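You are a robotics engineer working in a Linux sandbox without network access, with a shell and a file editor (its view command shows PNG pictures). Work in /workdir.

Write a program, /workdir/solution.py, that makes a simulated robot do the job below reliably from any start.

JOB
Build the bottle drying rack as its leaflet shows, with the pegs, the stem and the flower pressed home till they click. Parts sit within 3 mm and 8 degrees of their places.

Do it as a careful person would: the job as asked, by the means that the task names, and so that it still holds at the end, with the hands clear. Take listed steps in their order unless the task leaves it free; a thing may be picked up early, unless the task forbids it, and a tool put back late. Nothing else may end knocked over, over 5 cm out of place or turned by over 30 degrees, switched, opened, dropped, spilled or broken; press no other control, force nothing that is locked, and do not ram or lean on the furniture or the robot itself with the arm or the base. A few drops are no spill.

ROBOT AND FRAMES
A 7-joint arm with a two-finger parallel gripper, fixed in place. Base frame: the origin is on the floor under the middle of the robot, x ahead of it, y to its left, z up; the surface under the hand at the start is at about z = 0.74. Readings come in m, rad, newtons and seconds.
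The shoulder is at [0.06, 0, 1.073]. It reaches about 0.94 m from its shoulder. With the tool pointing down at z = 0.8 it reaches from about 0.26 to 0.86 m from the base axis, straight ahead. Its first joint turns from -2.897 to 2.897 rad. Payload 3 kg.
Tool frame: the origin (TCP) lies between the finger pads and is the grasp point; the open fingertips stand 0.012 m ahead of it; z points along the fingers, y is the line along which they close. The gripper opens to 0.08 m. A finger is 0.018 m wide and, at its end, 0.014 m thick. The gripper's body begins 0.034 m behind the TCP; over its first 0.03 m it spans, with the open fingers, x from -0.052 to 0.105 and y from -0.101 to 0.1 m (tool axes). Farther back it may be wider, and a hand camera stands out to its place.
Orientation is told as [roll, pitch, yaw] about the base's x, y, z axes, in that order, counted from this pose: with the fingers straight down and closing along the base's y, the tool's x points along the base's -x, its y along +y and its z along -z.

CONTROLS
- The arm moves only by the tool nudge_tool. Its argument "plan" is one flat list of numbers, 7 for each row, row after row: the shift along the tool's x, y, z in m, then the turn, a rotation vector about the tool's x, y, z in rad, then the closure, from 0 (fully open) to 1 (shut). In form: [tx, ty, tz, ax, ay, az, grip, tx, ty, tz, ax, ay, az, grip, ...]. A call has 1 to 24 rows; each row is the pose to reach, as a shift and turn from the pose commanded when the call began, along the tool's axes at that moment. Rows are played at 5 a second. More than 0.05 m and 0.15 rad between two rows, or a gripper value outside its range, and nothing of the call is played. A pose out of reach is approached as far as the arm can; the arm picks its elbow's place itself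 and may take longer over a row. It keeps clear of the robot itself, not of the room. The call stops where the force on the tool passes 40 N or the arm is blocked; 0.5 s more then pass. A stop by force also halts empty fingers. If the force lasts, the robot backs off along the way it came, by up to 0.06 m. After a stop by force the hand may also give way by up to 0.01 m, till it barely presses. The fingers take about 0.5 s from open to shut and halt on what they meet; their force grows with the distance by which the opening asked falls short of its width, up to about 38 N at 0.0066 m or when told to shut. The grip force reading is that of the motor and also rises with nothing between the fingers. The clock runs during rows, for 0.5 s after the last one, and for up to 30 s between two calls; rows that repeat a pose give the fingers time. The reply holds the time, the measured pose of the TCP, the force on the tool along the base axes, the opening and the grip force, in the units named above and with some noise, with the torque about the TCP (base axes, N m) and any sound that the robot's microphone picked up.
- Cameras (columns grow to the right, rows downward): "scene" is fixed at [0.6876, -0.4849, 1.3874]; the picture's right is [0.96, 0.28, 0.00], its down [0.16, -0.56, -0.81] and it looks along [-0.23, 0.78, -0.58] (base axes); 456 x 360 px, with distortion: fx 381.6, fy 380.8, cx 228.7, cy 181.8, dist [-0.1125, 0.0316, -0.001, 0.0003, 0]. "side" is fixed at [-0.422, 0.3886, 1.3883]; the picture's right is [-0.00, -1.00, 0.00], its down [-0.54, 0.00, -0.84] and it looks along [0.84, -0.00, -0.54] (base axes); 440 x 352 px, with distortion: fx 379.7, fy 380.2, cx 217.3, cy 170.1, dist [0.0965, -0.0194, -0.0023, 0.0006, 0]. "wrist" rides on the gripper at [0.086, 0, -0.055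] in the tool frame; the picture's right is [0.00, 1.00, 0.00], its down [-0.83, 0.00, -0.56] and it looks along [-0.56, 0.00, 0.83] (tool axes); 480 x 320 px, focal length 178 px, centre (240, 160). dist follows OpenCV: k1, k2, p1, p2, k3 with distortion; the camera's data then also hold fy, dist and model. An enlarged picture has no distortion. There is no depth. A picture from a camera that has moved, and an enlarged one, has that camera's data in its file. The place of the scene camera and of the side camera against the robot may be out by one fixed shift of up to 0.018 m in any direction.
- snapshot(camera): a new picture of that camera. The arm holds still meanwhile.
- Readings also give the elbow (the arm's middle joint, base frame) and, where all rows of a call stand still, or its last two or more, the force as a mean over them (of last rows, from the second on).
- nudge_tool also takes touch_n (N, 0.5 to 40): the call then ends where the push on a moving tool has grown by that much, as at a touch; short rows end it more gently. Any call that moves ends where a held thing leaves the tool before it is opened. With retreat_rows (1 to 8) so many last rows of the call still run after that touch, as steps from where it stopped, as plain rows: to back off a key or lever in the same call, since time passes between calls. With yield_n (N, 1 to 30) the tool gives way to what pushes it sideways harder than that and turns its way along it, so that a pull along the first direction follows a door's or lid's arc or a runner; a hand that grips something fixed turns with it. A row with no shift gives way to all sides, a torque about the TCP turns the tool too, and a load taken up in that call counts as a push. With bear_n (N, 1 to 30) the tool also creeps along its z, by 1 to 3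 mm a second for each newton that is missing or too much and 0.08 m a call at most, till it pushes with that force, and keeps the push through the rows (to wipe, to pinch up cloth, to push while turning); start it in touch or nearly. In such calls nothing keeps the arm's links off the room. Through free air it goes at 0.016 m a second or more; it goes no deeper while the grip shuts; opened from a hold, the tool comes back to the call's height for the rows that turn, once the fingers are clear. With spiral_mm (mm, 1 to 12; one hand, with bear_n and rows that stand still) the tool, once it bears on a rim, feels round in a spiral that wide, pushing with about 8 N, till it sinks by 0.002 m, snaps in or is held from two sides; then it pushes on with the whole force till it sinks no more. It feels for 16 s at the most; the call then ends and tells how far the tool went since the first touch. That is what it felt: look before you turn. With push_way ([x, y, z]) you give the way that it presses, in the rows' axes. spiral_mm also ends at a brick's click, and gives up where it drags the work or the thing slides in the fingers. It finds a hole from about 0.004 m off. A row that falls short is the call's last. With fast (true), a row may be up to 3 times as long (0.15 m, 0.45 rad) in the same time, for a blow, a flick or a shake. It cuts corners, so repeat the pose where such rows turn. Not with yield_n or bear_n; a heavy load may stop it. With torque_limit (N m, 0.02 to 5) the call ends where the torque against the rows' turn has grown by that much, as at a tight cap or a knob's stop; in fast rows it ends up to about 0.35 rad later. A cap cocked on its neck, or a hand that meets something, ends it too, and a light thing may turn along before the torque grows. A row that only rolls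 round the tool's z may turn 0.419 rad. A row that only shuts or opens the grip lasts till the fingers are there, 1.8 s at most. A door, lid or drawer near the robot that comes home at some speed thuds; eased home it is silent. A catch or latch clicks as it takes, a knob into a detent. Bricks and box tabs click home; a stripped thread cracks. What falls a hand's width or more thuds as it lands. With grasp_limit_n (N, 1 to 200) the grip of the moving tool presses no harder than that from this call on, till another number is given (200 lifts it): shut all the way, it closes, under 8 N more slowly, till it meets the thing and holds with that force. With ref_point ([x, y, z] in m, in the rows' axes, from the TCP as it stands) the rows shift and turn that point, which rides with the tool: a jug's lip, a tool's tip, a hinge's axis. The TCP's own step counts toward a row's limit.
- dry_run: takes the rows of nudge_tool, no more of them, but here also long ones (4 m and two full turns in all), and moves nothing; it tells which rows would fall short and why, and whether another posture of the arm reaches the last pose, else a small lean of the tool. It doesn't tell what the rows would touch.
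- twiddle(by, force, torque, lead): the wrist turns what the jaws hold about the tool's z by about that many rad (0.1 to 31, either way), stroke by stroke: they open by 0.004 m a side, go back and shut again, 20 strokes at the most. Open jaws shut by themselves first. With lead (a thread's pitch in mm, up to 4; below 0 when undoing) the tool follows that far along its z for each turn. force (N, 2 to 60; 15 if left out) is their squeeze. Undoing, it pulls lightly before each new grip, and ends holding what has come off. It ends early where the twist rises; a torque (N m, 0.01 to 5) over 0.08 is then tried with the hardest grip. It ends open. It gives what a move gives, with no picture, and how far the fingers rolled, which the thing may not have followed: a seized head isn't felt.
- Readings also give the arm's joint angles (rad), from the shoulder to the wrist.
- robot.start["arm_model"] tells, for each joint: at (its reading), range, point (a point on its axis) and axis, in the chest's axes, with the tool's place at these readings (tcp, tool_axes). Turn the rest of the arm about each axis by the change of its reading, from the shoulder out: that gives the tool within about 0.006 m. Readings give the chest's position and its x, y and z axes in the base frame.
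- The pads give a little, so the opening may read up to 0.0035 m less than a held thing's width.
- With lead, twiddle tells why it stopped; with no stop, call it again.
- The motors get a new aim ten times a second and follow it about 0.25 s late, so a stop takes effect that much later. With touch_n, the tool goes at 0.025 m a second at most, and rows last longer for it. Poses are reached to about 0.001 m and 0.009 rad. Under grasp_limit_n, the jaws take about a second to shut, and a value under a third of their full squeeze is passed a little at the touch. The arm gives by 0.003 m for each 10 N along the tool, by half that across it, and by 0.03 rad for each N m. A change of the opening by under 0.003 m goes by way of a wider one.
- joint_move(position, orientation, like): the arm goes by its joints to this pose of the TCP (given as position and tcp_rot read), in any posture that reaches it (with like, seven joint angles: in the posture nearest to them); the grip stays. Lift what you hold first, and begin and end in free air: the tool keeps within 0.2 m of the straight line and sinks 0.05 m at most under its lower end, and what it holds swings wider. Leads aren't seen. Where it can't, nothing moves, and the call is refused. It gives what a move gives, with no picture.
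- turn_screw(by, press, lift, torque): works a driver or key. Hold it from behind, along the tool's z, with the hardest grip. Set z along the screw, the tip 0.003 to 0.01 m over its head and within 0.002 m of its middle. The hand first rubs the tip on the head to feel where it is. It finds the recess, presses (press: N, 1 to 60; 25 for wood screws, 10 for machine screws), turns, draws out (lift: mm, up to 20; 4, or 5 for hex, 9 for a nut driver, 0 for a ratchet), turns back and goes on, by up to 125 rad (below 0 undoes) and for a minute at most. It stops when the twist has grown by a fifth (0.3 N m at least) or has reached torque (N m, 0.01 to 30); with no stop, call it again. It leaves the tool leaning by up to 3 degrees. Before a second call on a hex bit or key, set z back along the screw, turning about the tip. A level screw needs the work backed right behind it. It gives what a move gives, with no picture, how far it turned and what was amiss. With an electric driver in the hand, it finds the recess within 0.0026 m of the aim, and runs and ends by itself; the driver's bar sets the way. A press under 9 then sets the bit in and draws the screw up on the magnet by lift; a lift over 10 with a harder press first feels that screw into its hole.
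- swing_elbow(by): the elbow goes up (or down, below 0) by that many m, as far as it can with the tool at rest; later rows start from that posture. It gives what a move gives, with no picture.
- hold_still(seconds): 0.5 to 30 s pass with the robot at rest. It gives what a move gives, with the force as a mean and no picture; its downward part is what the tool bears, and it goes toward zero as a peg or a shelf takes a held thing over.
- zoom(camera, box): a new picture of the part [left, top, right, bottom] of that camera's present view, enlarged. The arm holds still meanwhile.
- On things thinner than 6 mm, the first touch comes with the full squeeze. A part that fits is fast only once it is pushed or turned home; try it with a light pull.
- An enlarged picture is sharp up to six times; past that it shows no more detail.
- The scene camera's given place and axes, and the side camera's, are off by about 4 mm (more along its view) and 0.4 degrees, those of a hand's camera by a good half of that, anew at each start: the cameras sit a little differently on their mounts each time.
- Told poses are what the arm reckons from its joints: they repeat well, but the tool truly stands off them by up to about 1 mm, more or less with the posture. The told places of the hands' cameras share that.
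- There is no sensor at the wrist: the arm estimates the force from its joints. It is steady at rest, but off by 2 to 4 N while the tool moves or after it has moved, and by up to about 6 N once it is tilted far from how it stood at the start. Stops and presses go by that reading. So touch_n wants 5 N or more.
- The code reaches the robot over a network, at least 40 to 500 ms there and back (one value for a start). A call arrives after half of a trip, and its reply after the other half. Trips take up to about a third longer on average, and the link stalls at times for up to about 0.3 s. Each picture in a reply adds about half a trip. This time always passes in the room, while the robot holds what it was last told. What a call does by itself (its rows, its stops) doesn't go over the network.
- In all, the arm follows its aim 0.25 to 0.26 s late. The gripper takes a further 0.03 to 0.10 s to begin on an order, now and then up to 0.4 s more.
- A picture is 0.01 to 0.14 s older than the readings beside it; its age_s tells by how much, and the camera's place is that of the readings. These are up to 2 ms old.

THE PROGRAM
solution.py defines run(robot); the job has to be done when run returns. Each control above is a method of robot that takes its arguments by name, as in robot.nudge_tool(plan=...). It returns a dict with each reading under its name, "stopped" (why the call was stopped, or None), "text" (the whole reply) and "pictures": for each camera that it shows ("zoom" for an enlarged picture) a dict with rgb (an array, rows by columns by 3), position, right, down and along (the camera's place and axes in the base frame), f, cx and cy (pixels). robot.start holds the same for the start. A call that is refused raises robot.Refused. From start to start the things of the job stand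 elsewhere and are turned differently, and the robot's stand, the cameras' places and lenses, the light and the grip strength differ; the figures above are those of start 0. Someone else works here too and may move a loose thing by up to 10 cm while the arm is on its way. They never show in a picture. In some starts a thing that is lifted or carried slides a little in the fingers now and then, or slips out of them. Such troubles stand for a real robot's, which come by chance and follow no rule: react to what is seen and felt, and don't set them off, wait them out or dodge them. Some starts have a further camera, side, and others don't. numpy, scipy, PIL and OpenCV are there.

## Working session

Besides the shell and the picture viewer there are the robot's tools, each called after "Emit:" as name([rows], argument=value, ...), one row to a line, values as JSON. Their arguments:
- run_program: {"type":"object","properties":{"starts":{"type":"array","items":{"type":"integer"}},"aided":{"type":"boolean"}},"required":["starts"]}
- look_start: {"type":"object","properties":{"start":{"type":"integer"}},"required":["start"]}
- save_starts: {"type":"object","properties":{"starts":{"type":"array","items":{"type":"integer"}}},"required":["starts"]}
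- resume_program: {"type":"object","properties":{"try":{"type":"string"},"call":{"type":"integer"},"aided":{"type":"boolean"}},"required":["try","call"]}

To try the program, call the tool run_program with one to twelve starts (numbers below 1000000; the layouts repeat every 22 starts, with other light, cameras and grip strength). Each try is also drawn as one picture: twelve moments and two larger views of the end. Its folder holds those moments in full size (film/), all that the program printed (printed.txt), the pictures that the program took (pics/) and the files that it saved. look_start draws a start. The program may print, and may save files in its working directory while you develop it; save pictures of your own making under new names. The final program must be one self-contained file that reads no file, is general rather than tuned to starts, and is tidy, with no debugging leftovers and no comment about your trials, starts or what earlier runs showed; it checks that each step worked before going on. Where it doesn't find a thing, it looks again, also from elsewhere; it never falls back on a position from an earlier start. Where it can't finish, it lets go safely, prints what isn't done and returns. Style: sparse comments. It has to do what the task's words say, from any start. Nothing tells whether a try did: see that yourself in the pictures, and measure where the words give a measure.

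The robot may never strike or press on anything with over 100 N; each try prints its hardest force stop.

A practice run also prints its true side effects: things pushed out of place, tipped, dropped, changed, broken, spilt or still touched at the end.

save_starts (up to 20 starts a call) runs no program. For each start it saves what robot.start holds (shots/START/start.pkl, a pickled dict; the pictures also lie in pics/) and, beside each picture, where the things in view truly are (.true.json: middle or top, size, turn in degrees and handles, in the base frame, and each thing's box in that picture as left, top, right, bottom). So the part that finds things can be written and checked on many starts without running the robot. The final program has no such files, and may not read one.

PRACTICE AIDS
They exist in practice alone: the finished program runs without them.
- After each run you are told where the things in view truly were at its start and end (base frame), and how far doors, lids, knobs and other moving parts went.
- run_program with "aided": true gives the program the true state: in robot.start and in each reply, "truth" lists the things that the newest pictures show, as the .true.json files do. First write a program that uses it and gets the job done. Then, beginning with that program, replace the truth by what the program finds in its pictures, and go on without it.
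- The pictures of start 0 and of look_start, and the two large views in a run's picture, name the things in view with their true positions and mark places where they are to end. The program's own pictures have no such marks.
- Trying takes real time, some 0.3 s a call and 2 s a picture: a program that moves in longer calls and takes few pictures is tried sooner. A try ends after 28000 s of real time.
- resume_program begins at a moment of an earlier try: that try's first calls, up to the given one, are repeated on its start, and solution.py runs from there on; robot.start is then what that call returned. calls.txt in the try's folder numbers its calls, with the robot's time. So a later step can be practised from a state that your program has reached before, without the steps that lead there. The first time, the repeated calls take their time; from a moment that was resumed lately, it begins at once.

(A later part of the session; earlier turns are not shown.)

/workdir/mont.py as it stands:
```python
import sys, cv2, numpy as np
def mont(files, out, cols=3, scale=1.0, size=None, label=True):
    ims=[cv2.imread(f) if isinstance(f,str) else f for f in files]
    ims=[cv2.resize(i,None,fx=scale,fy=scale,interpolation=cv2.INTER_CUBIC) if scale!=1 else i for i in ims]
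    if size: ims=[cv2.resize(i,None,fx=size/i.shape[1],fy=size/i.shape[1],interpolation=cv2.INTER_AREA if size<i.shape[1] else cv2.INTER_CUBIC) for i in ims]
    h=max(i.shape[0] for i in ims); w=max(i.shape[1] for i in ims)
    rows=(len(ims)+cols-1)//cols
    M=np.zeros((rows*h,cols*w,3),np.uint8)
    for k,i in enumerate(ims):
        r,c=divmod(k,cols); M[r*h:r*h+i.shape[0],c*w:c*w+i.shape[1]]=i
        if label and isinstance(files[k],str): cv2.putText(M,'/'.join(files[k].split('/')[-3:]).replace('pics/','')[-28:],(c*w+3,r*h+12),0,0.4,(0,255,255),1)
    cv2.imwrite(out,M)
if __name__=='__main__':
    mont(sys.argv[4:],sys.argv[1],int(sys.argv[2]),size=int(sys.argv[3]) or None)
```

View /workdir/v/a.png

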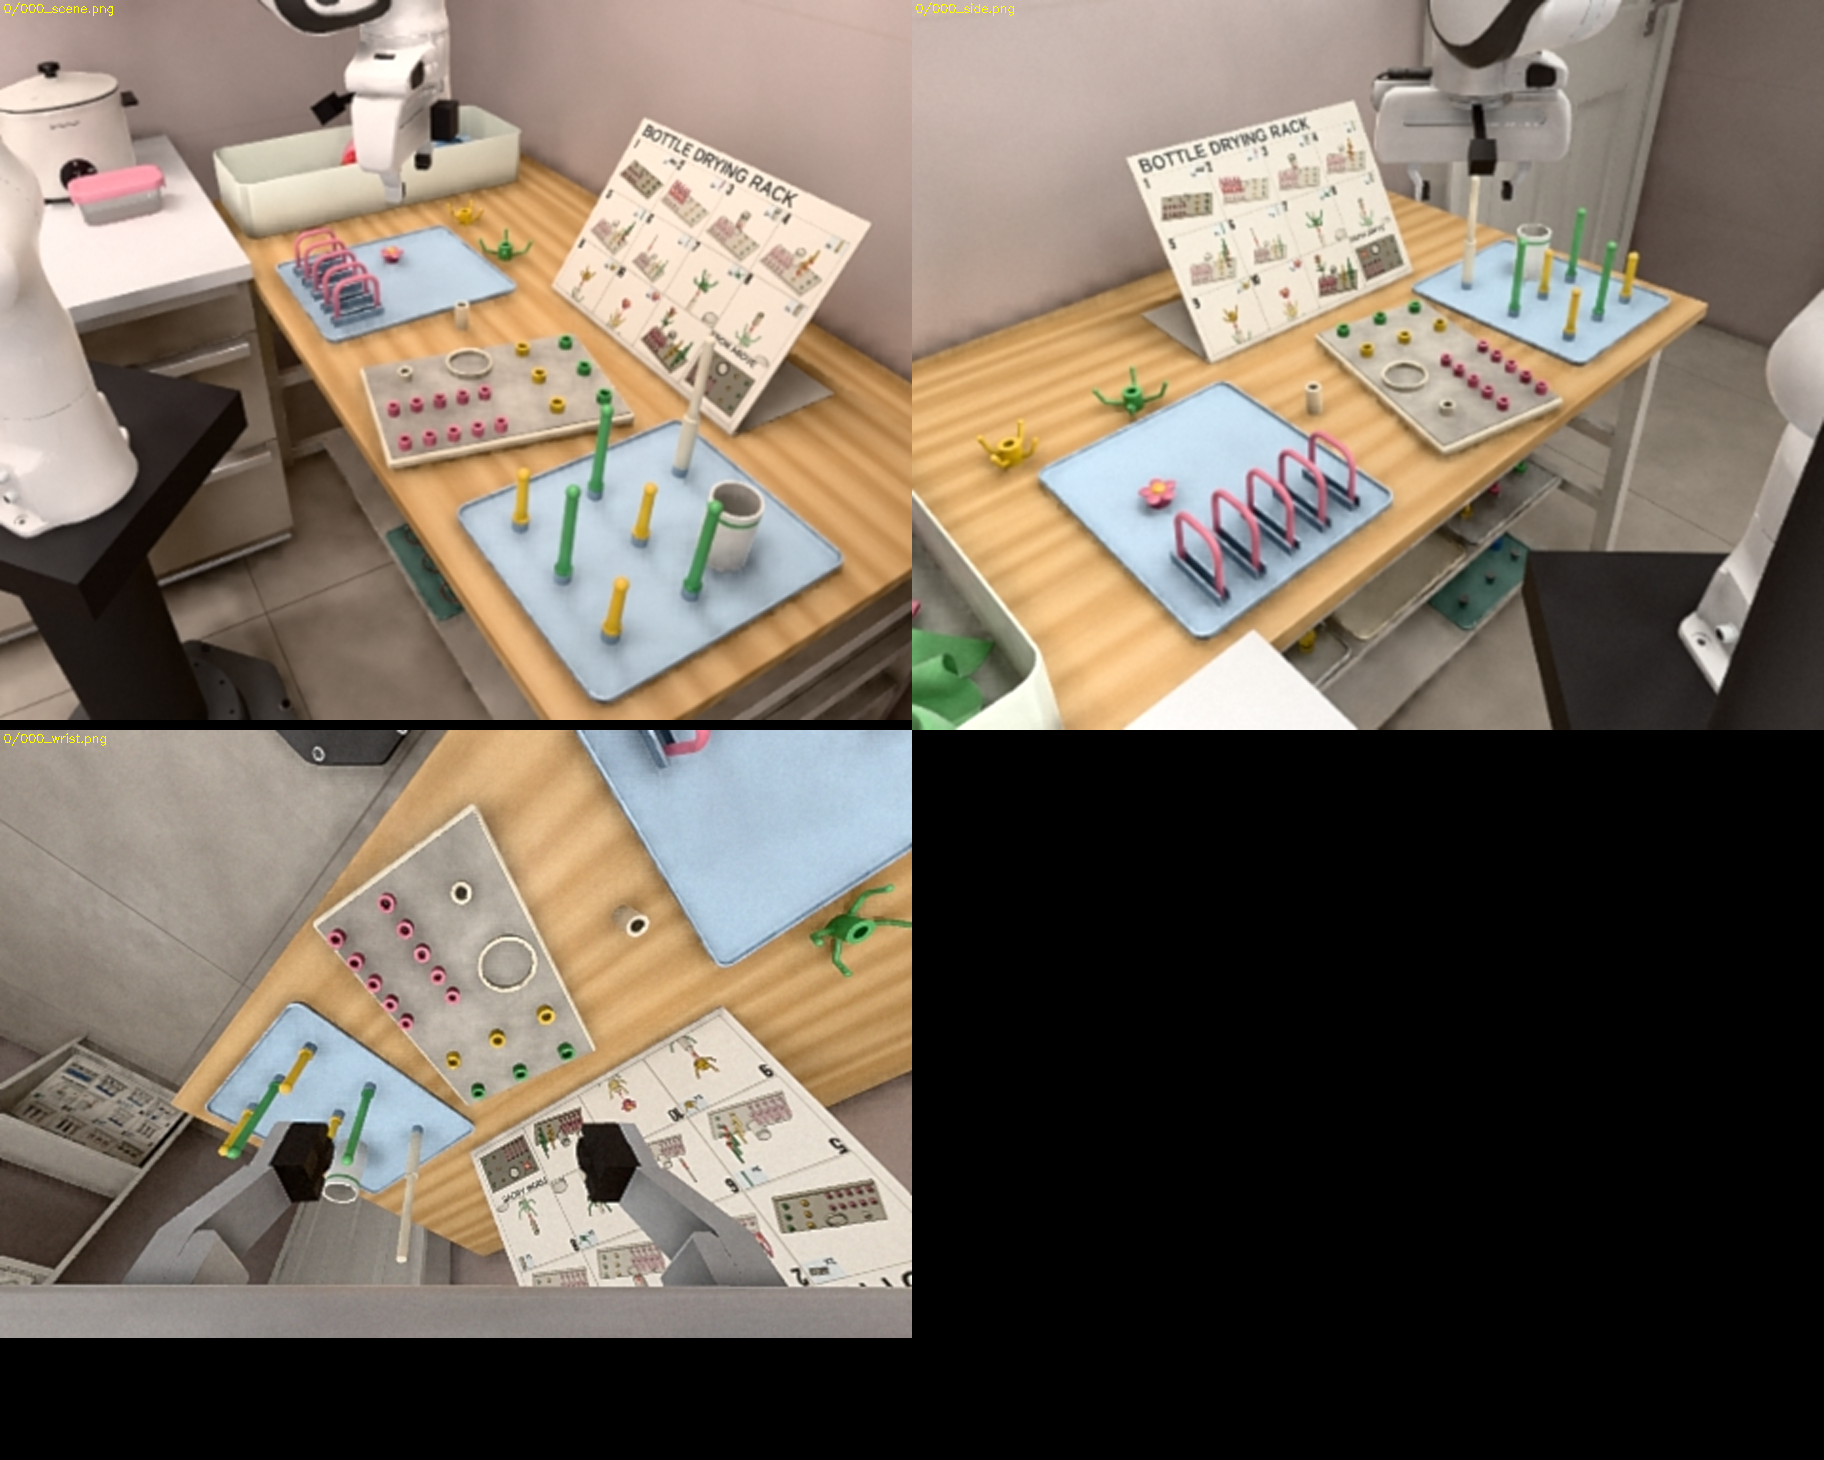

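View /workdir/v/b.png

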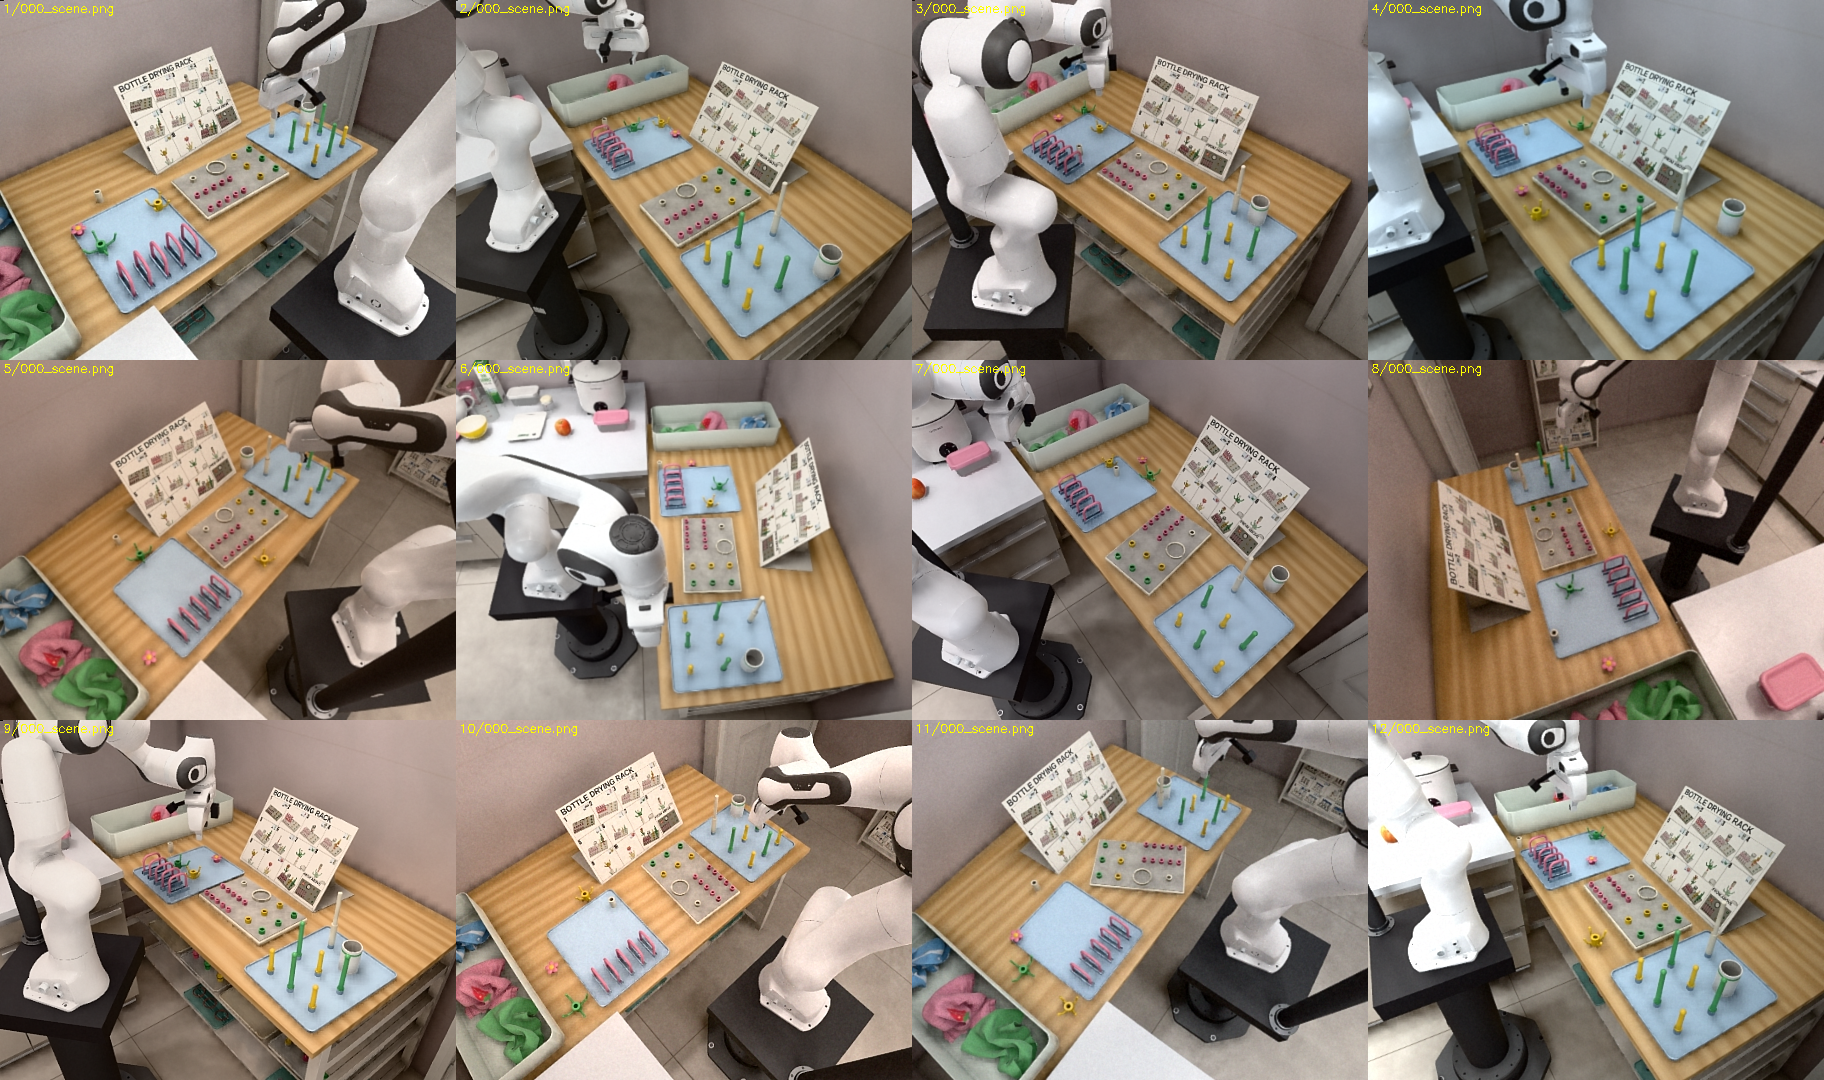

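View /workdir/v/c.png

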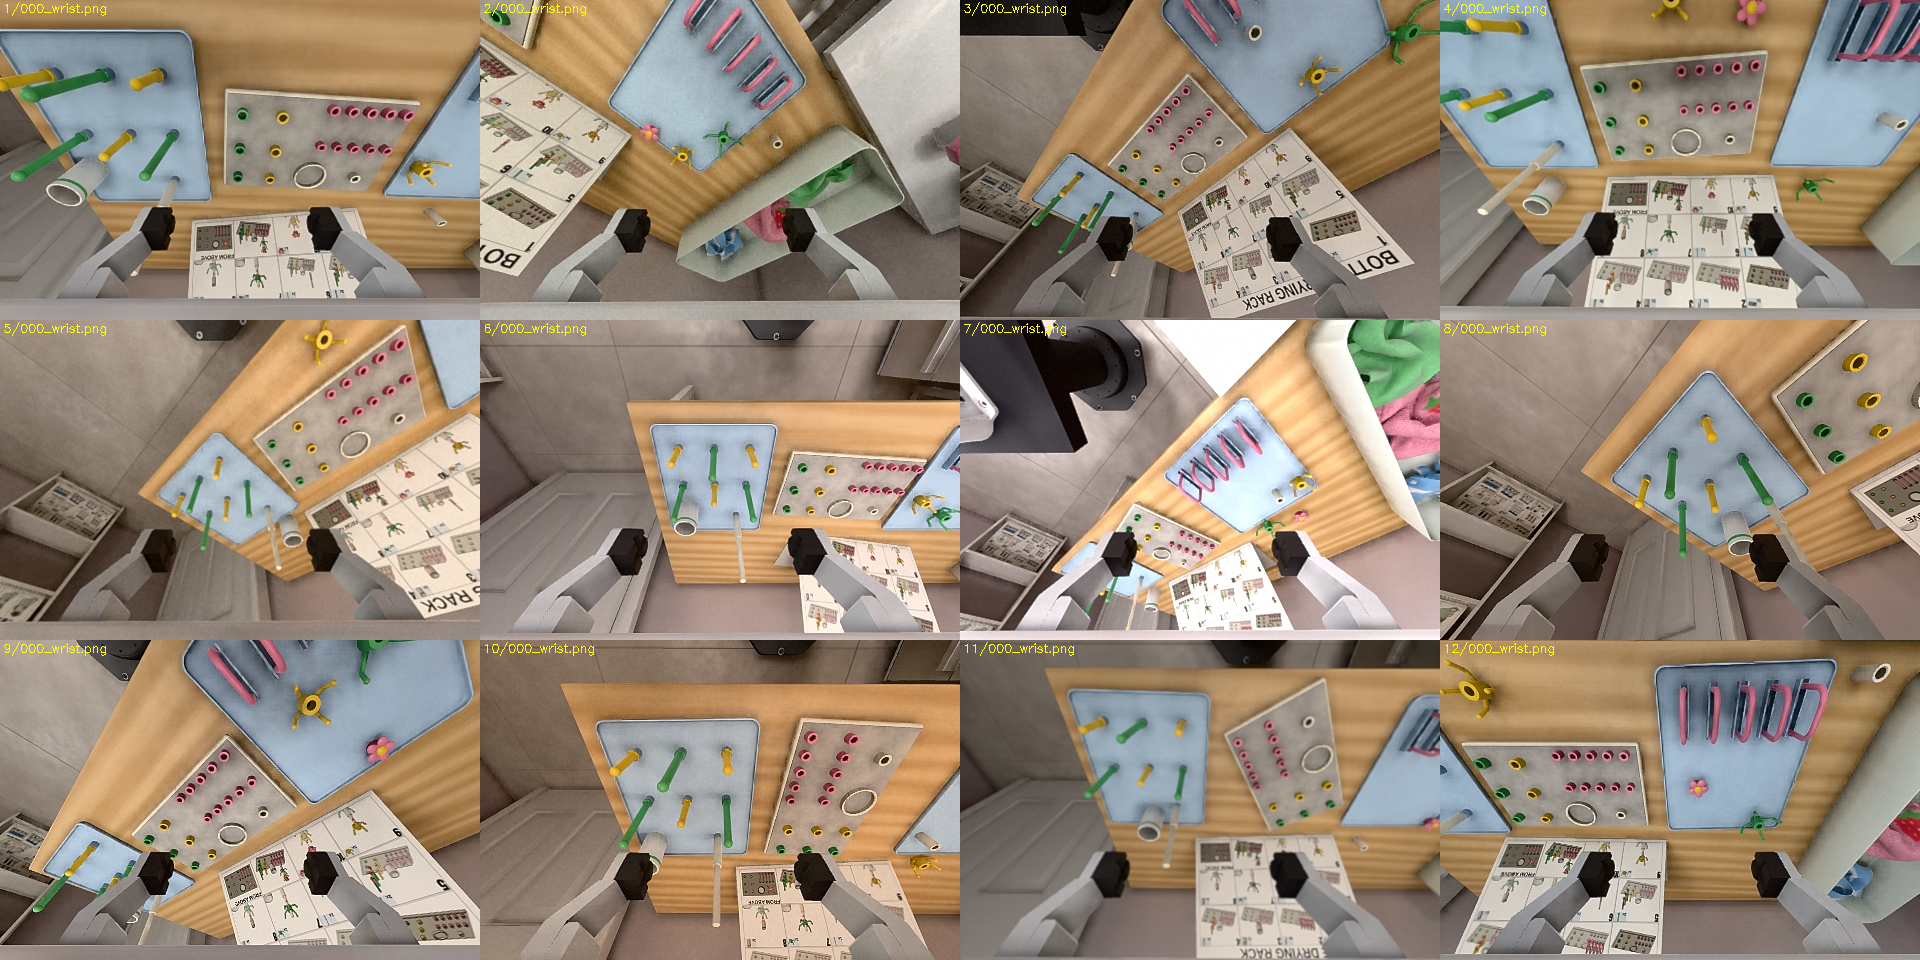

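```bash
cd /workdir; cat > truth_all.py <<'E'
import json,glob,pickle,numpy as np
for s in range(22):
    d=pickle.load(open(f'shots/{s}/start.pkl','rb'))
    print('==',s,d['position'],d['tcp_rot'],list(d['pictures']),d['joint angles'], d['chest position'])
    seen={}
    for f in glob.glob(f'shots/{s}/pics/*.true.json'):
        for t in json.load(open(f))['things']:
            seen[(t['name'],tuple(t['centre']))]=t
    for k in sorted(seen):
        t=seen[k]
        if 'peg' in k[0] or 'hoop' in k[0]:
            continue
        print('   ',t['name'],t['centre'],t['size'],t['yaw'],t['tilt'],t['foot_top_z'])
    for nm in ('hoop','short','tall'):
        print('   ',nm,[(t['centre'][:2],t['yaw']) for k,t in sorted(seen.items()) if nm in k[0]])
E
python3 truth_all.py | head -150
cat > solution.py <<'E'
import numpy as np, cv2
def run(robot):
    for i,b in enumerate([[108,45,245,175],[110,45,180,105],[165,45,235,105],[120,85,190,145],[175,75,245,135],[130,120,200,180],[180,100,250,160]]):
        r=robot.zoom(camera='scene',box=b)
        print(r['text'], r['pictures']['zoom']['rgb'].shape,{k:v for k,v in r['pictures']['zoom'].items() if k!='rgb'})
    r=robot.zoom(camera='wrist',box=[220,80,420,200])
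    print(r['text'], r['pictures']['zoom']['rgb'].shape,{k:v for k,v in r['pictures']['zoom'].items() if k!='rgb'})
E
```

```text
== 0 [0.3983, 0.2766, 1.0519] [0.0, 0.0, 0.002] ['scene', 'wrist', 'side'] [0.651, -0.309, 0.033, 2.457, 0.012, 0.995, 0.675] [-0.0, -0.0, 1.073]
    drying rack base [0.496, 0.293, 0.756] [0.32, 0.2, 0.033] 32.0 0 [0.74, 0.773]
    narrow branch ring [0.311, 0.809, 0.757] [0.055, 0.055, 0.033] -140.0 0 [0.74, 0.773]
    spacer sleeve [0.408, 0.454, 0.76] [0.021, 0.02, 0.04] 73.0 0 [0.74, 0.78]
    spoon pot [0.795, 0.102, 0.784] [0.054, 0.054, 0.08] -21.0 0 [0.744, 0.824]
    wide branch ring [0.418, 0.692, 0.757] [0.07, 0.07, 0.033] 147.0 0 [0.74, 0.773]
    hoop [([0.124, 0.552], -45.0), ([0.155, 0.52], -45.0), ([0.187, 0.489], -45.0), ([0.219, 0.457], -45.0), ([0.251, 0.425], -45.0)]
    short [([0.582, 0.08], -45.0), ([0.695, -0.033], -45.0), ([0.709, 0.094], -45.0)]
    tall [([0.639, 0.023], -45.0), ([0.653, 0.151], -45.0), ([0.766, 0.037], -45.0)]
== 1 [0.4596, -0.1337, 0.9873] [0.002, 0.0, -0.002] ['scene', 'wrist', 'side'] [0.127, -0.288, -0.456, 2.59, -0.169, 0.819, -0.194] [0.0, -0.0001, 1.0732]
    drying rack base [0.547, -0.004, 0.756] [0.32, 0.2, 0.033] -94.0 0 [0.74, 0.773]
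    narrow branch ring [0.591, 0.234, 0.761] [0.055, 0.055, 0.033] -90.0 0 [0.744, 0.777]
    spacer sleeve [0.738, 0.349, 0.76] [0.021, 0.02, 0.04] 16.0 0 [0.74, 0.78]
    spoon pot [0.598, -0.438, 0.784] [0.054, 0.054, 0.08] -104.0 0 [0.744, 0.824]
    wide branch ring [0.561, 0.429, 0.761] [0.07, 0.07, 0.033] 132.0 0 [0.744, 0.777]
    hoop [([0.414, 0.252], -92.0), ([0.416, 0.297], -92.0), ([0.418, 0.342], -92.0), ([0.42, 0.387], -92.0), ([0.422, 0.431], -92.0)]
    short [([0.418, -0.415], -90.0), ([0.418, -0.255], -90.0), ([0.518, -0.335], -90.0)]
    tall [([0.418, -0.335], -90.0), ([0.518, -0.415], -90.0), ([0.518, -0.255], -90.0)]
== 2 [0.4478, -0.1925, 1.0757] [0.0, 0.0, 0.0] ['scene', 'wrist', 'side'] [-0.063, -0.375, -0.37, 2.428, -0.152, 1.07, -0.337] [0.0, 0.0002, 1.0731]
    drying rack base [0.193, -0.504, 0.756] [0.32, 0.2, 0.033] -42.0 0 [0.74, 0.773]
    narrow branch ring [0.598, -0.28, 0.761] [0.055, 0.055, 0.033] 166.0 0 [0.744, 0.777]
    spacer sleeve [0.559, -0.058, 0.76] [0.021, 0.02, 0.04] 18.0 0 [0.74, 0.78]
    spoon pot [0.002, -0.851, 0.784] [0.054, 0.054, 0.08] 48.0 0 [0.744, 0.824]
    wide branch ring [0.553, -0.181, 0.761] [0.07, 0.07, 0.033] 33.0 0 [0.744, 0.777]
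    hoop [([0.319, -0.216], -135.0), ([0.351, -0.184], -135.0), ([0.383, -0.152], -135.0), ([0.414, -0.12], -135.0), ([0.446, -0.088], -135.0)]
    short [([-0.138, -0.662], -137.0), ([-0.021, -0.554], -137.0), ([-0.012, -0.681], -137.0)]
    tall [([-0.08, -0.608], -137.0), ([-0.07, -0.736], -137.0), ([0.047, -0.627], -137.0)]
== 3 [0.2555, 0.4577, 1.0855] [0.0, -0.002, 0.004] ['scene', 'wrist', 'side'] [1.164, -0.159, 0.003, 2.215, -0.002, 1.086, 1.164] [-0.0001, 0.0001, 1.073]
    drying rack base [0.405, 0.391, 0.756] [0.32, 0.2, 0.033] -45.0 0 [0.74, 0.773]
    narrow branch ring [0.226, 0.681, 0.761] [0.055, 0.055, 0.033] 67.0 0 [0.744, 0.777]
    spacer sleeve [0.159, 0.547, 0.764] [0.021, 0.02, 0.04] 125.0 0 [0.744, 0.784]
    spoon pot [0.719, 0.21, 0.784] [0.054, 0.054, 0.08] 28.0 0 [0.744, 0.824]
    wide branch ring [0.158, 0.817, 0.758] [0.07, 0.07, 0.033] 47.0 6 [0.736, 0.78]
    hoop [([0.018, 0.588], -45.0), ([0.049, 0.556], -45.0), ([0.081, 0.524], -45.0), ([0.113, 0.492], -45.0), ([0.145, 0.46], -45.0)]
    short [([0.486, 0.118], -48.0), ([0.592, -0.002], -48.0), ([0.614, 0.124], -48.0)]
    tall [([0.539, 0.058], -48.0), ([0.561, 0.184], -48.0), ([0.667, 0.064], -48.0)]
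== 4 [0.4694, -0.1518, 1.0393] [0.0, 0.0, 0.0] ['scene', 'wrist', 'side'] [0.052, -0.319, -0.394, 2.475, -0.147, 0.969, -0.239] [0.0001, -0.0001, 1.0728]
    drying rack base [0.508, -0.161, 0.756] [0.32, 0.2, 0.033] -86.0 0 [0.74, 0.773]
    narrow branch ring [0.333, -0.168, 0.757] [0.055, 0.055, 0.033] -3.0 0 [0.74, 0.773]
    spacer sleeve [0.513, 0.259, 0.764] [0.021, 0.02, 0.04] -134.0 0 [0.744, 0.784]
    spoon pot [0.704, -0.487, 0.78] [0.054, 0.054, 0.08] -110.0 0 [0.74, 0.82]
    wide branch ring [0.697, 0.184, 0.757] [0.07, 0.07, 0.033] 0.0 0 [0.74, 0.773]
    hoop [([0.37, 0.105], -90.0), ([0.371, 0.15], -90.0), ([0.371, 0.195], -90.0), ([0.371, 0.24], -90.0), ([0.371, 0.285], -90.0)]
    short [([0.368, -0.565], -90.0), ([0.368, -0.405], -90.0), ([0.468, -0.485], -90.0)]
    tall [([0.368, -0.485], -90.0), ([0.468, -0.565], -90.0), ([0.468, -0.405], -90.0)]
== 5 [0.3886, 0.1318, 1.0872] [0.0, 0.002, 0.0] ['scene', 'wrist', 'side'] [0.442, -0.625, -0.054, 2.62, -0.035, 1.147, 0.412] [0.0001, -0.0001, 1.0731]
    drying rack base [0.431, 0.346, 0.756] [0.32, 0.2, 0.033] -51.0 0 [0.74, 0.773]
    narrow branch ring [0.276, 0.274, 0.757] [0.055, 0.055, 0.033] 40.0 0 [0.74, 0.773]
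    spacer sleeve [0.39, 0.772, 0.76] [0.021, 0.02, 0.04] 147.0 0 [0.74, 0.78]
    spoon pot [0.737, 0.284, 0.78] [0.054, 0.054, 0.08] -59.0 0 [0.74, 0.82]
    wide branch ring [0.324, 0.685, 0.758] [0.07, 0.07, 0.033] 73.0 6 [0.736, 0.78]
    hoop [([0.053, 0.552], -45.0), ([0.085, 0.52], -45.0), ([0.117, 0.489], -45.0), ([0.148, 0.457], -45.0), ([0.18, 0.425], -45.0)]
    short [([0.511, 0.08], -45.0), ([0.624, -0.033], -45.0), ([0.639, 0.094], -45.0)]
    tall [([0.568, 0.023], -45.0), ([0.582, 0.151], -45.0), ([0.695, 0.037], -45.0)]
== 6 [0.3829, -0.2736, 1.0667] [0.002, -0.002, 0.0] ['scene', 'wrist', 'side'] [0.199, -0.557, -0.827, 2.452, -0.442, 1.127, -0.346] [-0.0, 0.0001, 1.073]
    drying rack base [0.583, 0.044, 0.756] [0.32, 0.2, 0.033] -94.0 0 [0.74, 0.773]
    narrow branch ring [0.619, 0.274, 0.761] [0.055, 0.055, 0.033] 100.0 0 [0.744, 0.777]
    spacer sleeve [0.426, 0.515, 0.76] [0.021, 0.02, 0.04] 176.0 0 [0.74, 0.78]
    spoon pot [0.649, -0.358, 0.784] [0.054, 0.054, 0.08] -112.0 0 [0.744, 0.824]
    wide branch ring [0.672, 0.365, 0.761] [0.07, 0.07, 0.033] -16.0 0 [0.744, 0.777]
    hoop [([0.478, 0.273], -90.0), ([0.478, 0.318], -90.0), ([0.478, 0.363], -90.0), ([0.478, 0.408], -90.0), ([0.478, 0.453], -90.0)]
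    short [([0.468, -0.365], -90.0), ([0.468, -0.205], -90.0), ([0.568, -0.285], -90.0)]
    tall [([0.468, -0.285], -90.0), ([0.568, -0.365], -90.0), ([0.568, -0.205], -90.0)]
== 7 [0.0623, 0.5222, 1.0816] [0.0, 0.0, 0.0] ['scene', 'wrist', 'side'] [1.271, -0.087, 0.29, 2.14, 0.028, 1.086, 1.546] [0.0001, -0.0002, 1.073]
    drying rack base [0.49, 0.403, 0.756] [0.32, 0.2, 0.033] -125.0 0 [0.74, 0.773]
    narrow branch ring [0.244, 0.778, 0.761] [0.055, 0.055, 0.033] -59.0 0 [0.744, 0.777]
    spacer sleeve [0.282, 0.728, 0.764] [0.021, 0.02, 0.04] 7.0 0 [0.744, 0.784]
    spoon pot [0.857, 0.307, 0.78] [0.054, 0.054, 0.08] -135.0 0 [0.74, 0.82]
    wide branch ring [0.415, 0.735, 0.757] [0.07, 0.07, 0.033] 164.0 2 [0.739, 0.775]
    hoop [([0.113, 0.623], -45.0), ([0.145, 0.591], -45.0), ([0.177, 0.559], -45.0), ([0.209, 0.528], -45.0), ([0.241, 0.496], -45.0)]
    short [([0.571, 0.138], -46.0), ([0.684, 0.024], -46.0), ([0.699, 0.151], -46.0)]
    tall [([0.627, 0.081], -46.0), ([0.643, 0.208], -46.0), ([0.755, 0.094], -46.0)]
== 8 [0.554, 0.0703, 0.9949] [0.0, 0.0, 0.0] ['scene', 'wrist', 'side'] [0.126, -0.045, 0.016, 2.335, 0.002, 0.853, 0.14] [-0.0002, 0.0, 1.073]
    drying rack base [0.476, 0.391, 0.756] [0.32, 0.2, 0.033] -45.0 0 [0.74, 0.773]
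    narrow branch ring [0.288, 0.323, 0.757] [0.055, 0.055, 0.033] -17.0 0 [0.74, 0.773]
    spacer sleeve [0.281, 0.755, 0.764] [0.021, 0.02, 0.04] 91.0 0 [0.744, 0.784]
    spoon pot [0.791, 0.197, 0.784] [0.054, 0.054, 0.08] -104.0 0 [0.744, 0.824]
    wide branch ring [0.315, 0.597, 0.761] [0.07, 0.07, 0.033] 59.0 0 [0.744, 0.777]
    hoop [([0.09, 0.591], -45.0), ([0.122, 0.559], -45.0), ([0.154, 0.528], -45.0), ([0.186, 0.496], -45.0), ([0.217, 0.464], -45.0)]
    short [([0.556, 0.112], -43.0), ([0.673, 0.003], -43.0), ([0.683, 0.13], -43.0)]
    tall [([0.614, 0.058], -43.0), ([0.625, 0.185], -43.0), ([0.741, 0.075], -43.0)]
== 9 [0.3054, 0.4662, 0.9874] [0.0, 0.0, 0.0] ['scene', 'wrist', 'side'] [1.063, 0.042, 0.023, 2.248, -0.002, 0.852, 1.087] [-0.0002, 0.0001, 1.073]
    drying rack base [0.471, 0.401, 0.756] [0.32, 0.2, 0.033] -46.0 0 [0.74, 0.773]
    narrow branch ring [0.247, 0.565, 0.761] [0.055, 0.055, 0.033] -173.0 0 [0.744, 0.777]
    spacer sleeve [0.115, 0.753, 0.76] [0.021, 0.02, 0.04] -125.0 0 [0.74, 0.78]
    spoon pot [0.76, 0.157, 0.784] [0.054, 0.054, 0.08] 93.0 0 [0.744, 0.824]
    wide branch ring [0.175, 0.628, 0.761] [0.07, 0.07, 0.033] -137.0 0 [0.744, 0.777]
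    hoop [([0.088, 0.588], -45.0), ([0.12, 0.556], -45.0), ([0.152, 0.524], -45.0), ([0.184, 0.492], -45.0), ([0.216, 0.46], -45.0)]
    short [([0.55, 0.113], -47.0), ([0.658, -0.005], -47.0), ([0.677, 0.121], -47.0)]
    tall [([0.604, 0.054], -47.0), ([0.623, 0.18], -47.0), ([0.731, 0.062], -47.0)]
== 10 [0.4002, -0.2678, 1.0042] [0.002, 0.0, 0.0] ['scene', 'wrist', 'side'] [0.3, -0.431, -0.953, 2.517, -0.436, 0.934, -0.335] [-0.0002, -0.0001, 1.0728]
    drying rack base [0.532, -0.052, 0.756] [0.32, 0.2, 0.033] -2.0 0 [0.74, 0.773]
    narrow branch ring [0.722, 0.266, 0.757] [0.055, 0.055, 0.033] -47.0 0 [0.74, 0.773]
    spacer sleeve [0.629, 0.214, 0.764] [0.021, 0.02, 0.04] -165.0 0 [0.744, 0.784]
    spoon pot [0.649, -0.427, 0.784] [0.054, 0.054, 0.08] 166.0 0 [0.744, 0.824]
    wide branch ring [0.415, 0.502, 0.757] [0.07, 0.07, 0.033] -41.0 0 [0.74, 0.773]
    hoop [([0.428, 0.223], -90.0), ([0.428, 0.268], -90.0), ([0.428, 0.313], -90.0), ([0.428, 0.358], -90.0), ([0.428, 0.403], -90.0)]
    short [([0.424, -0.259], -89.0), ([0.427, -0.419], -89.0), ([0.525, -0.337], -89.0)]
    tall [([0.425, -0.339], -89.0), ([0.524, -0.257], -89.0), ([0.527, -0.417], -89.0)]
== 11 [0.3712, -0.2267, 1.0862] [0.0, -0.003, 0.0] ['scene', 'wrist', 'side'] [-0.417, -0.527, -0.194, 2.545, -0.106, 1.115, -0.539] [0.0001, 0.0001, 1.073]
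    drying rack base [0.473, -0.013, 0.756] [0.32, 0.2, 0.033] 30.0 0 [0.74, 0.773]
    narrow branch ring [0.349, 0.494, 0.757] [0.055, 0.055, 0.033] 126.0 0 [0.74, 0.773]
    spacer sleeve [0.705, 0.264, 0.76] [0.021, 0.02, 0.04] -80.0 0 [0.74, 0.78]
    spoon pot [0.602, -0.353, 0.784] [0.054, 0.054, 0.08] 32.0 0 [0.744, 0.824]
    wide branch ring [0.529, 0.495, 0.757] [0.07, 0.07, 0.033] 142.0 0 [0.74, 0.773]
    hoop [([0.378, 0.223], -90.0), ([0.378, 0.268], -90.0), ([0.378, 0.313], -90.0), ([0.378, 0.358], -90.0), ([0.378, 0.403], -90.0)]
    short [([0.361, -0.424], -91.0), ([0.365, -0.264], -91.0), ([0.463, -0.347], -91.0)]
    tall [([0.363, -0.344], -91.0), ([0.461, -0.427], -91.0), ([0.465, -0.267], -91.0)]
== 12 [0.4531, 0.1271, 1.0217] [0.0, -0.002, 0.002] ['scene', 'wrist', 'side'] [0.311, -0.346, 0.002, 2.574, 0.002, 0.911, 0.311] [0.0001, -0.0001, 1.0731]
    drying rack base [0.563, -0.11, 0.756] [0.32, 0.2, 0.033] -90.0 0 [0.74, 0.773]
    narrow branch ring [0.384, -0.188, 0.757] [0.055, 0.055, 0.033] 136.0 0 [0.74, 0.773]
    spacer sleeve [0.362, 0.396, 0.76] [0.021, 0.02, 0.04] 129.0 0 [0.74, 0.78]
    spoon pot [0.59, -0.477, 0.784] [0.054, 0.054, 0.08] 16.0 0 [0.744, 0.824]
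    wide branch ring [0.649, 0.308, 0.761] [0.07, 0.07, 0.033] -21.0 0 [0.744, 0.777]
    hoop [([0.41, 0.31], -88.0), ([0.412, 0.265], -88.0), ([0.413, 0.22], -88.0), ([0.415, 0.175], -88.0), ([0.416, 0.13], -88.0)]
    short [([0.418, -0.515], -90.0), ([0.418, -0.355], -90.0), ([0.518, -0.435], -90.0)]
    tall [([0.418, -0.435], -90.0), ([0.518, -0.515], -90.0), ([0.518, -0.355], -90.0)]
== 13 [0.3284, 0.4523, 1.011] [0.0, 0.0, 0.0] ['scene', 'wrist', 'side'] [1.009, 0.005, 0.026, 2.227, 0.0, 0.911, 1.035] [0.0, -0.0001, 1.073]
    drying rack base [0.414, 0.258, 0.756] [0.32, 0.2, 0.033] 53.0 0 [0.74, 0.773]
    narrow branch ring [0.188, 0.559, 0.761] [0.055, 0.055, 0.033] -38.0 0 [0.744, 0.777]
    spacer sleeve [0.221, 0.282, 0.76] [0.021, 0.02, 0.04] -31.0 0 [0.74, 0.78]
    spoon pot [0.787, 0.282, 0.78] [0.054, 0.054, 0.08] 121.0 0 [0.74, 0.82]
    wide branch ring [0.049, 0.597, 0.757] [0.07, 0.07, 0.033] 114.0 0 [0.74, 0.773]
    hoop [([0.053, 0.482], -45.0), ([0.085, 0.45], -45.0), ([0.117, 0.418], -45.0), ([0.148, 0.386], -45.0), ([0.18, 0.354], -45.0)]
    short [([0.511, 0.009], -45.0), ([0.624, -0.104], -45.0), ([0.639, 0.023], -45.0)]
    tall [([0.568, -0.047], -45.0), ([0.582, 0.08], -45.0), ([0.695, -0.033], -45.0)]
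== 14 [0.4301, 0.2688, 1.0785] [0.0, 0.0, 0.0] ['scene', 'wrist', 'side'] [0.604, -0.274, 0.023, 2.351, 0.007, 1.066, 0.623] [-0.0001, -0.0002, 1.0731]
    drying rack base [0.465, 0.311, 0.756] [0.32, 0.2, 0.033] 125.0 0 [0.74, 0.773]
    narrow branch ring [0.318, 0.554, 0.761] [0.055, 0.055, 0.033] -98.0 0 [0.744, 0.777]
    spacer sleeve [0.069, 0.624, 0.76] [0.021, 0.02, 0.04] -168.0 0 [0.74, 0.78]
    spoon pot [0.814, 0.074, 0.784] [0.054, 0.054, 0.08] -128.0 0 [0.744, 0.824]
    wide branch ring [0.242, 0.669, 0.761] [0.07, 0.07, 0.033] 145.0 0 [0.744, 0.777]
    hoop [([0.124, 0.552], -45.0), ([0.155, 0.52], -45.0), ([0.187, 0.489], -45.0), ([0.219, 0.457], -45.0), ([0.251, 0.425], -45.0)]
    short [([0.583, 0.071], -44.0), ([0.699, -0.04], -44.0), ([0.71, 0.087], -44.0)]
    tall [([0.641, 0.016], -44.0), ([0.653, 0.143], -44.0), ([0.768, 0.032], -44.0)]
== 15 [0.4714, 0.1144, 1.0482] [-0.002, 0.002, 0.0] ['scene', 'wrist', 'side'] [0.271, -0.337, 0.002, 2.492, 0.0, 0.988, 0.271] [0.0003, -0.0, 1.0729]
    drying rack base [0.443, 0.285, 0.756] [0.32, 0.2, 0.033] -52.0 0 [0.74, 0.773]
    narrow branch ring [0.283, 0.445, 0.761] [0.055, 0.055, 0.033] 23.0 0 [0.744, 0.777]
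    spacer sleeve [0.279, 0.583, 0.764] [0.021, 0.02, 0.04] -29.0 0 [0.744, 0.784]
    spoon pot [0.805, 0.074, 0.784] [0.054, 0.054, 0.08] -3.0 0 [0.744, 0.824]
    wide branch ring [0.046, 0.618, 0.757] [0.07, 0.07, 0.033] 134.0 0 [0.74, 0.773]
    hoop [([0.088, 0.517], -45.0), ([0.12, 0.485], -45.0), ([0.152, 0.453], -45.0), ([0.184, 0.421], -45.0), ([0.216, 0.39], -45.0)]
    short [([0.557, 0.046], -44.0), ([0.671, -0.066], -44.0), ([0.684, 0.061], -44.0)]
    tall [([0.614, -0.01], -44.0), ([0.627, 0.117], -44.0), ([0.741, 0.005], -44.0)]
== 16 [0.2035, 0.4631, 1.0295] [0.0, 0.0, 0.0] ['scene', 'wrist', 'side'] [1.269, -0.138, 0.002, 2.342, 0.0, 0.937, 1.271] [-0.0001, 0.0001, 1.0729]
    drying rack base [0.432, 0.411, 0.756] [0.32, 0.2, 0.033] -48.0 0 [0.74, 0.773]
    narrow branch ring [0.016, 0.714, 0.757] [0.055, 0.055, 0.033] -166.0 0 [0.74, 0.773]
    spacer sleeve [0.194, 0.681, 0.764] [0.021, 0.02, 0.04] 23.0 0 [0.744, 0.784]
    spoon pot [0.722, 0.222, 0.784] [0.054, 0.054, 0.08] -148.0 0 [0.744, 0.824]
    wide branch ring [0.091, 0.798, 0.757] [0.07, 0.07, 0.033] -157.0 0 [0.74, 0.773]Exception ignored on flushing sys.stdout:
BrokenPipeError: [Errno 32] Broken pipe
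```

Emit:
run_program(starts=[1], aided=true)

```text
start 1: the program ran to its end; ended at 5 s after 8 calls; force stops 0; side effects: none; picture: runs/003_start1/film.png
truly, at the start (base frame, m): drying rack base middle [0.547, -0.004, 0.756], turned -94.0 degrees; plate hoop middle [0.422, 0.431, 0.782], turned -92.0 degrees; plate hoop middle [0.42, 0.387, 0.782], turned -92.0 degrees; plate hoop middle [0.418, 0.342, 0.782], turned -92.0 degrees; plate hoop middle [0.416, 0.297, 0.782], turned -92.0 degrees; plate hoop middle [0.414, 0.252, 0.782], turned -92.0 degrees; wide branch ring middle [0.561, 0.429, 0.761], turned 132.0 degrees; narrow branch ring middle [0.591, 0.234, 0.761], turned -90.0 degrees; spacer sleeve middle [0.738, 0.349, 0.76], turned 16.0 degrees; spoon pot middle [0.598, -0.438, 0.784], turned -104.0 degrees; short bottle peg middle [0.418, -0.255, 0.788], turned -90.0 degrees; short bottle peg middle [0.418, -0.415, 0.788], turned -90.0 degrees; short bottle peg middle [0.518, -0.335, 0.788], turned -90.0 degrees; tall bottle peg middle [0.418, -0.335, 0.811], turned -90.0 degrees; tall bottle peg middle [0.518, -0.255, 0.811], turned -90.0 degrees; tall bottle peg middle [0.518, -0.415, 0.811], turned -90.0 degrees
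truly, at the end (base frame, m): drying rack base middle [0.547, -0.004, 0.756], turned -94.0 degrees; plate hoop middle [0.422, 0.431, 0.782], turned -92.0 degrees; plate hoop middle [0.42, 0.387, 0.782], turned -92.0 degrees; plate hoop middle [0.418, 0.342, 0.782], turned -92.0 degrees; plate hoop middle [0.416, 0.297, 0.782], turned -92.0 degrees; plate hoop middle [0.414, 0.252, 0.782], turned -92.0 degrees; wide branch ring middle [0.561, 0.429, 0.761], turned 132.0 degrees; narrow branch ring middle [0.591, 0.234, 0.761], turned -90.0 degrees; spacer sleeve middle [0.738, 0.349, 0.76], turned 16.0 degrees; spoon pot middle [0.598, -0.438, 0.784], turned -104.0 degrees; short bottle peg middle [0.418, -0.255, 0.788], turned -90.0 degrees; short bottle peg middle [0.418, -0.415, 0.788], turned -90.0 degrees; short bottle peg middle [0.518, -0.335, 0.788], turned -90.0 degrees; tall bottle peg middle [0.418, -0.335, 0.811], turned -90.0 degrees; tall bottle peg middle [0.518, -0.255, 0.811], turned -90.0 degrees; tall bottle peg middle [0.518, -0.415, 0.811], turned -90.0 degrees
2.68 times; it has an f, cx and cy of its own (360, 456, 3) {'position': array([-0.0857,  0.5532,  1.4865]), 'right': array([-0.6635, -0.7482,  0.    ]), 'down': array([-0.4966,  0.4404, -0.7479]), 'along': array([ 0.5596, -0.4962, -0.6638]), 'f': 947.4, 'cx': 372.2, 'cy': 377.8, 'age_s': 0.112}
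5.67 times; it has an f, cx and cy of its own (360, 456, 3) {'position': array([-0.0857,  0.5532,  1.4865]), 'right': array([-0.6635, -0.7482,  0.    ]), 'down': array([-0.4966,  0.4404, -0.7479]), 'along': array([ 0.5596, -0.4962, -0.6638]), 'f': 2003.9, 'cx': 712.9, 'cy': 798.6, 'age_s': 0.109}
5.76 times; it has an f, cx and cy of its own (360, 456, 3) {'position': array([-0.0857,  0.5532,  1.4865]), 'right': array([-0.6635, -0.7482,  0.    ]), 'down': array([-0.4966,  0.4404, -0.7479]), 'along': array([ 0.5596, -0.4962, -0.6638]), 'f': 2037.5, 'cx': 396.7, 'cy': 805.0, 'age_s': 0.118}
5.83 times; it has an f, cx and cy of its own (360, 456, 3) {'position': array([-0.0857,  0.5532,  1.4865]), 'right': array([-0.6635, -0.7482,  0.    ]), 'down': array([-0.4966,  0.4404, -0.7479]), 'along': array([ 0.5596, -0.4962, -0.6638]), 'f': 2060.4, 'cx': 663.7, 'cy': 575.1, 'age_s': 0.111}
5.87 times; it has an f, cx and cy of its own (360, 456, 3) {'position': array([-0.0857,  0.5532,  1.4865]), 'right': array([-0.6635, -0.7482,  0.    ]), 'down': array([-0.4966,  0.4404, -0.7479]), 'along': array([ 0.5596, -0.4962, -0.6638]), 'f': 2075.0, 'cx': 339.3, 'cy': 635.4, 'age_s': 0.121}
5.92 times; it has an f, cx and cy of its own (360, 456, 3) {'position': array([-0.0857,  0.5532,  1.4865]), 'right': array([-0.6635, -0.7482,  0.    ]), 'down': array([-0.4966,  0.4404, -0.7479]), 'along': array([ 0.5596, -0.4962, -0.6638]), 'f': 2092.9, 'cx': 608.4, 'cy': 370.4, 'age_s': 0.114}
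5.92 times; it has an f, cx and cy of its own (360, 456, 3) {'position': array([-0.0857,  0.5532,  1.4865]), 'right': array([-0.6635, -0.7482,  0.    ]), 'down': array([-0.4966,  0.4404, -0.7479]), 'along': array([ 0.5596, -0.4962, -0.6638]), 'f': 2092.9, 'cx': 309.9, 'cy': 488.9, 'age_s': 0.097}
2.40 times; it has an f, cx and cy of its own (320, 480, 3) {'position': array([ 0.3733, -0.1323,  1.041 ]), 'right': array([0.001 , 1.    , 0.0018]), 'down': array([ 0.8261, -0.0019,  0.5634]), 'along': array([ 0.5634,  0.001 , -0.8261]), 'f': 426.4, 'cx': 48.0, 'cy': 208.0, 'age_s': 0.127}
```

Emit:
look_start(start=1)

```text
t: 0.0
position: [0.4596, -0.1337, 0.9873]
tcp_rot: [0.002, 0.0, -0.002]
ft_force: [0.0, 0.0, 0.0]
wrist_torque: [0.0, 0.0, 0.0]
grip_width: 0.08
grip_force: 0.0
joint angles: [0.127, -0.288, -0.456, 2.59, -0.169, 0.819, -0.194]
elbow: [0.0461, -0.0378, 1.3971]
chest position: [0.0, -0.0001, 1.0732]
chest axes: [[1.0, 0.0, 0.0], [0.0, 1.0, 0.0], [0.0, 0.0, 1.0]]
pictures: runs/004_start1/pics/000_scene.png, runs/004_start1/pics/000_wrist.png, runs/004_start1/pics/000_side.png
```

```bash
cd /workdir; ls -R runs/003_start1 runs/004_start1; cat runs/003_start1/calls.txt; python3 mont.py v/a.png 3 640 runs/003_start1/pics/*zoom.png; python3 mont.py v/b.png 2 912 runs/004_start1/pics/*.png
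```

```text
runs/003_start1:
calls.txt
film
film.png
pics
printed.txt
solution.py

runs/003_start1/film:
00_0s.png
01_0s.png
02_0s.png
03_0s.png
04_0s.png
05_0s.png
06_5s.png
07_5s.png
08_5s.png
09_5s.png
10_5s.png
11_5s.png

runs/003_start1/pics:
000_scene.json
000_scene.png
000_side.json
000_side.png
000_wrist.json
000_wrist.png
001_zoom.json
001_zoom.png
002_zoom.json
002_zoom.png
003_zoom.json
003_zoom.png
004_zoom.json
004_zoom.png
005_zoom.json
005_zoom.png
006_zoom.json
006_zoom.png
007_zoom.json
007_zoom.png
008_zoom.json
008_zoom.png

runs/004_start1:
pics

runs/004_start1/pics:
000_scene.json
000_scene.png
000_side.json
000_side.png
000_wrist.json
000_wrist.png
1 0.2 s zoom
2 0.9 s zoom
3 1.5 s zoom
4 2.1 s zoom
5 2.8 s zoom
6 3.4 s zoom
7 4.1 s zoom
8 4.7 s zoom
```

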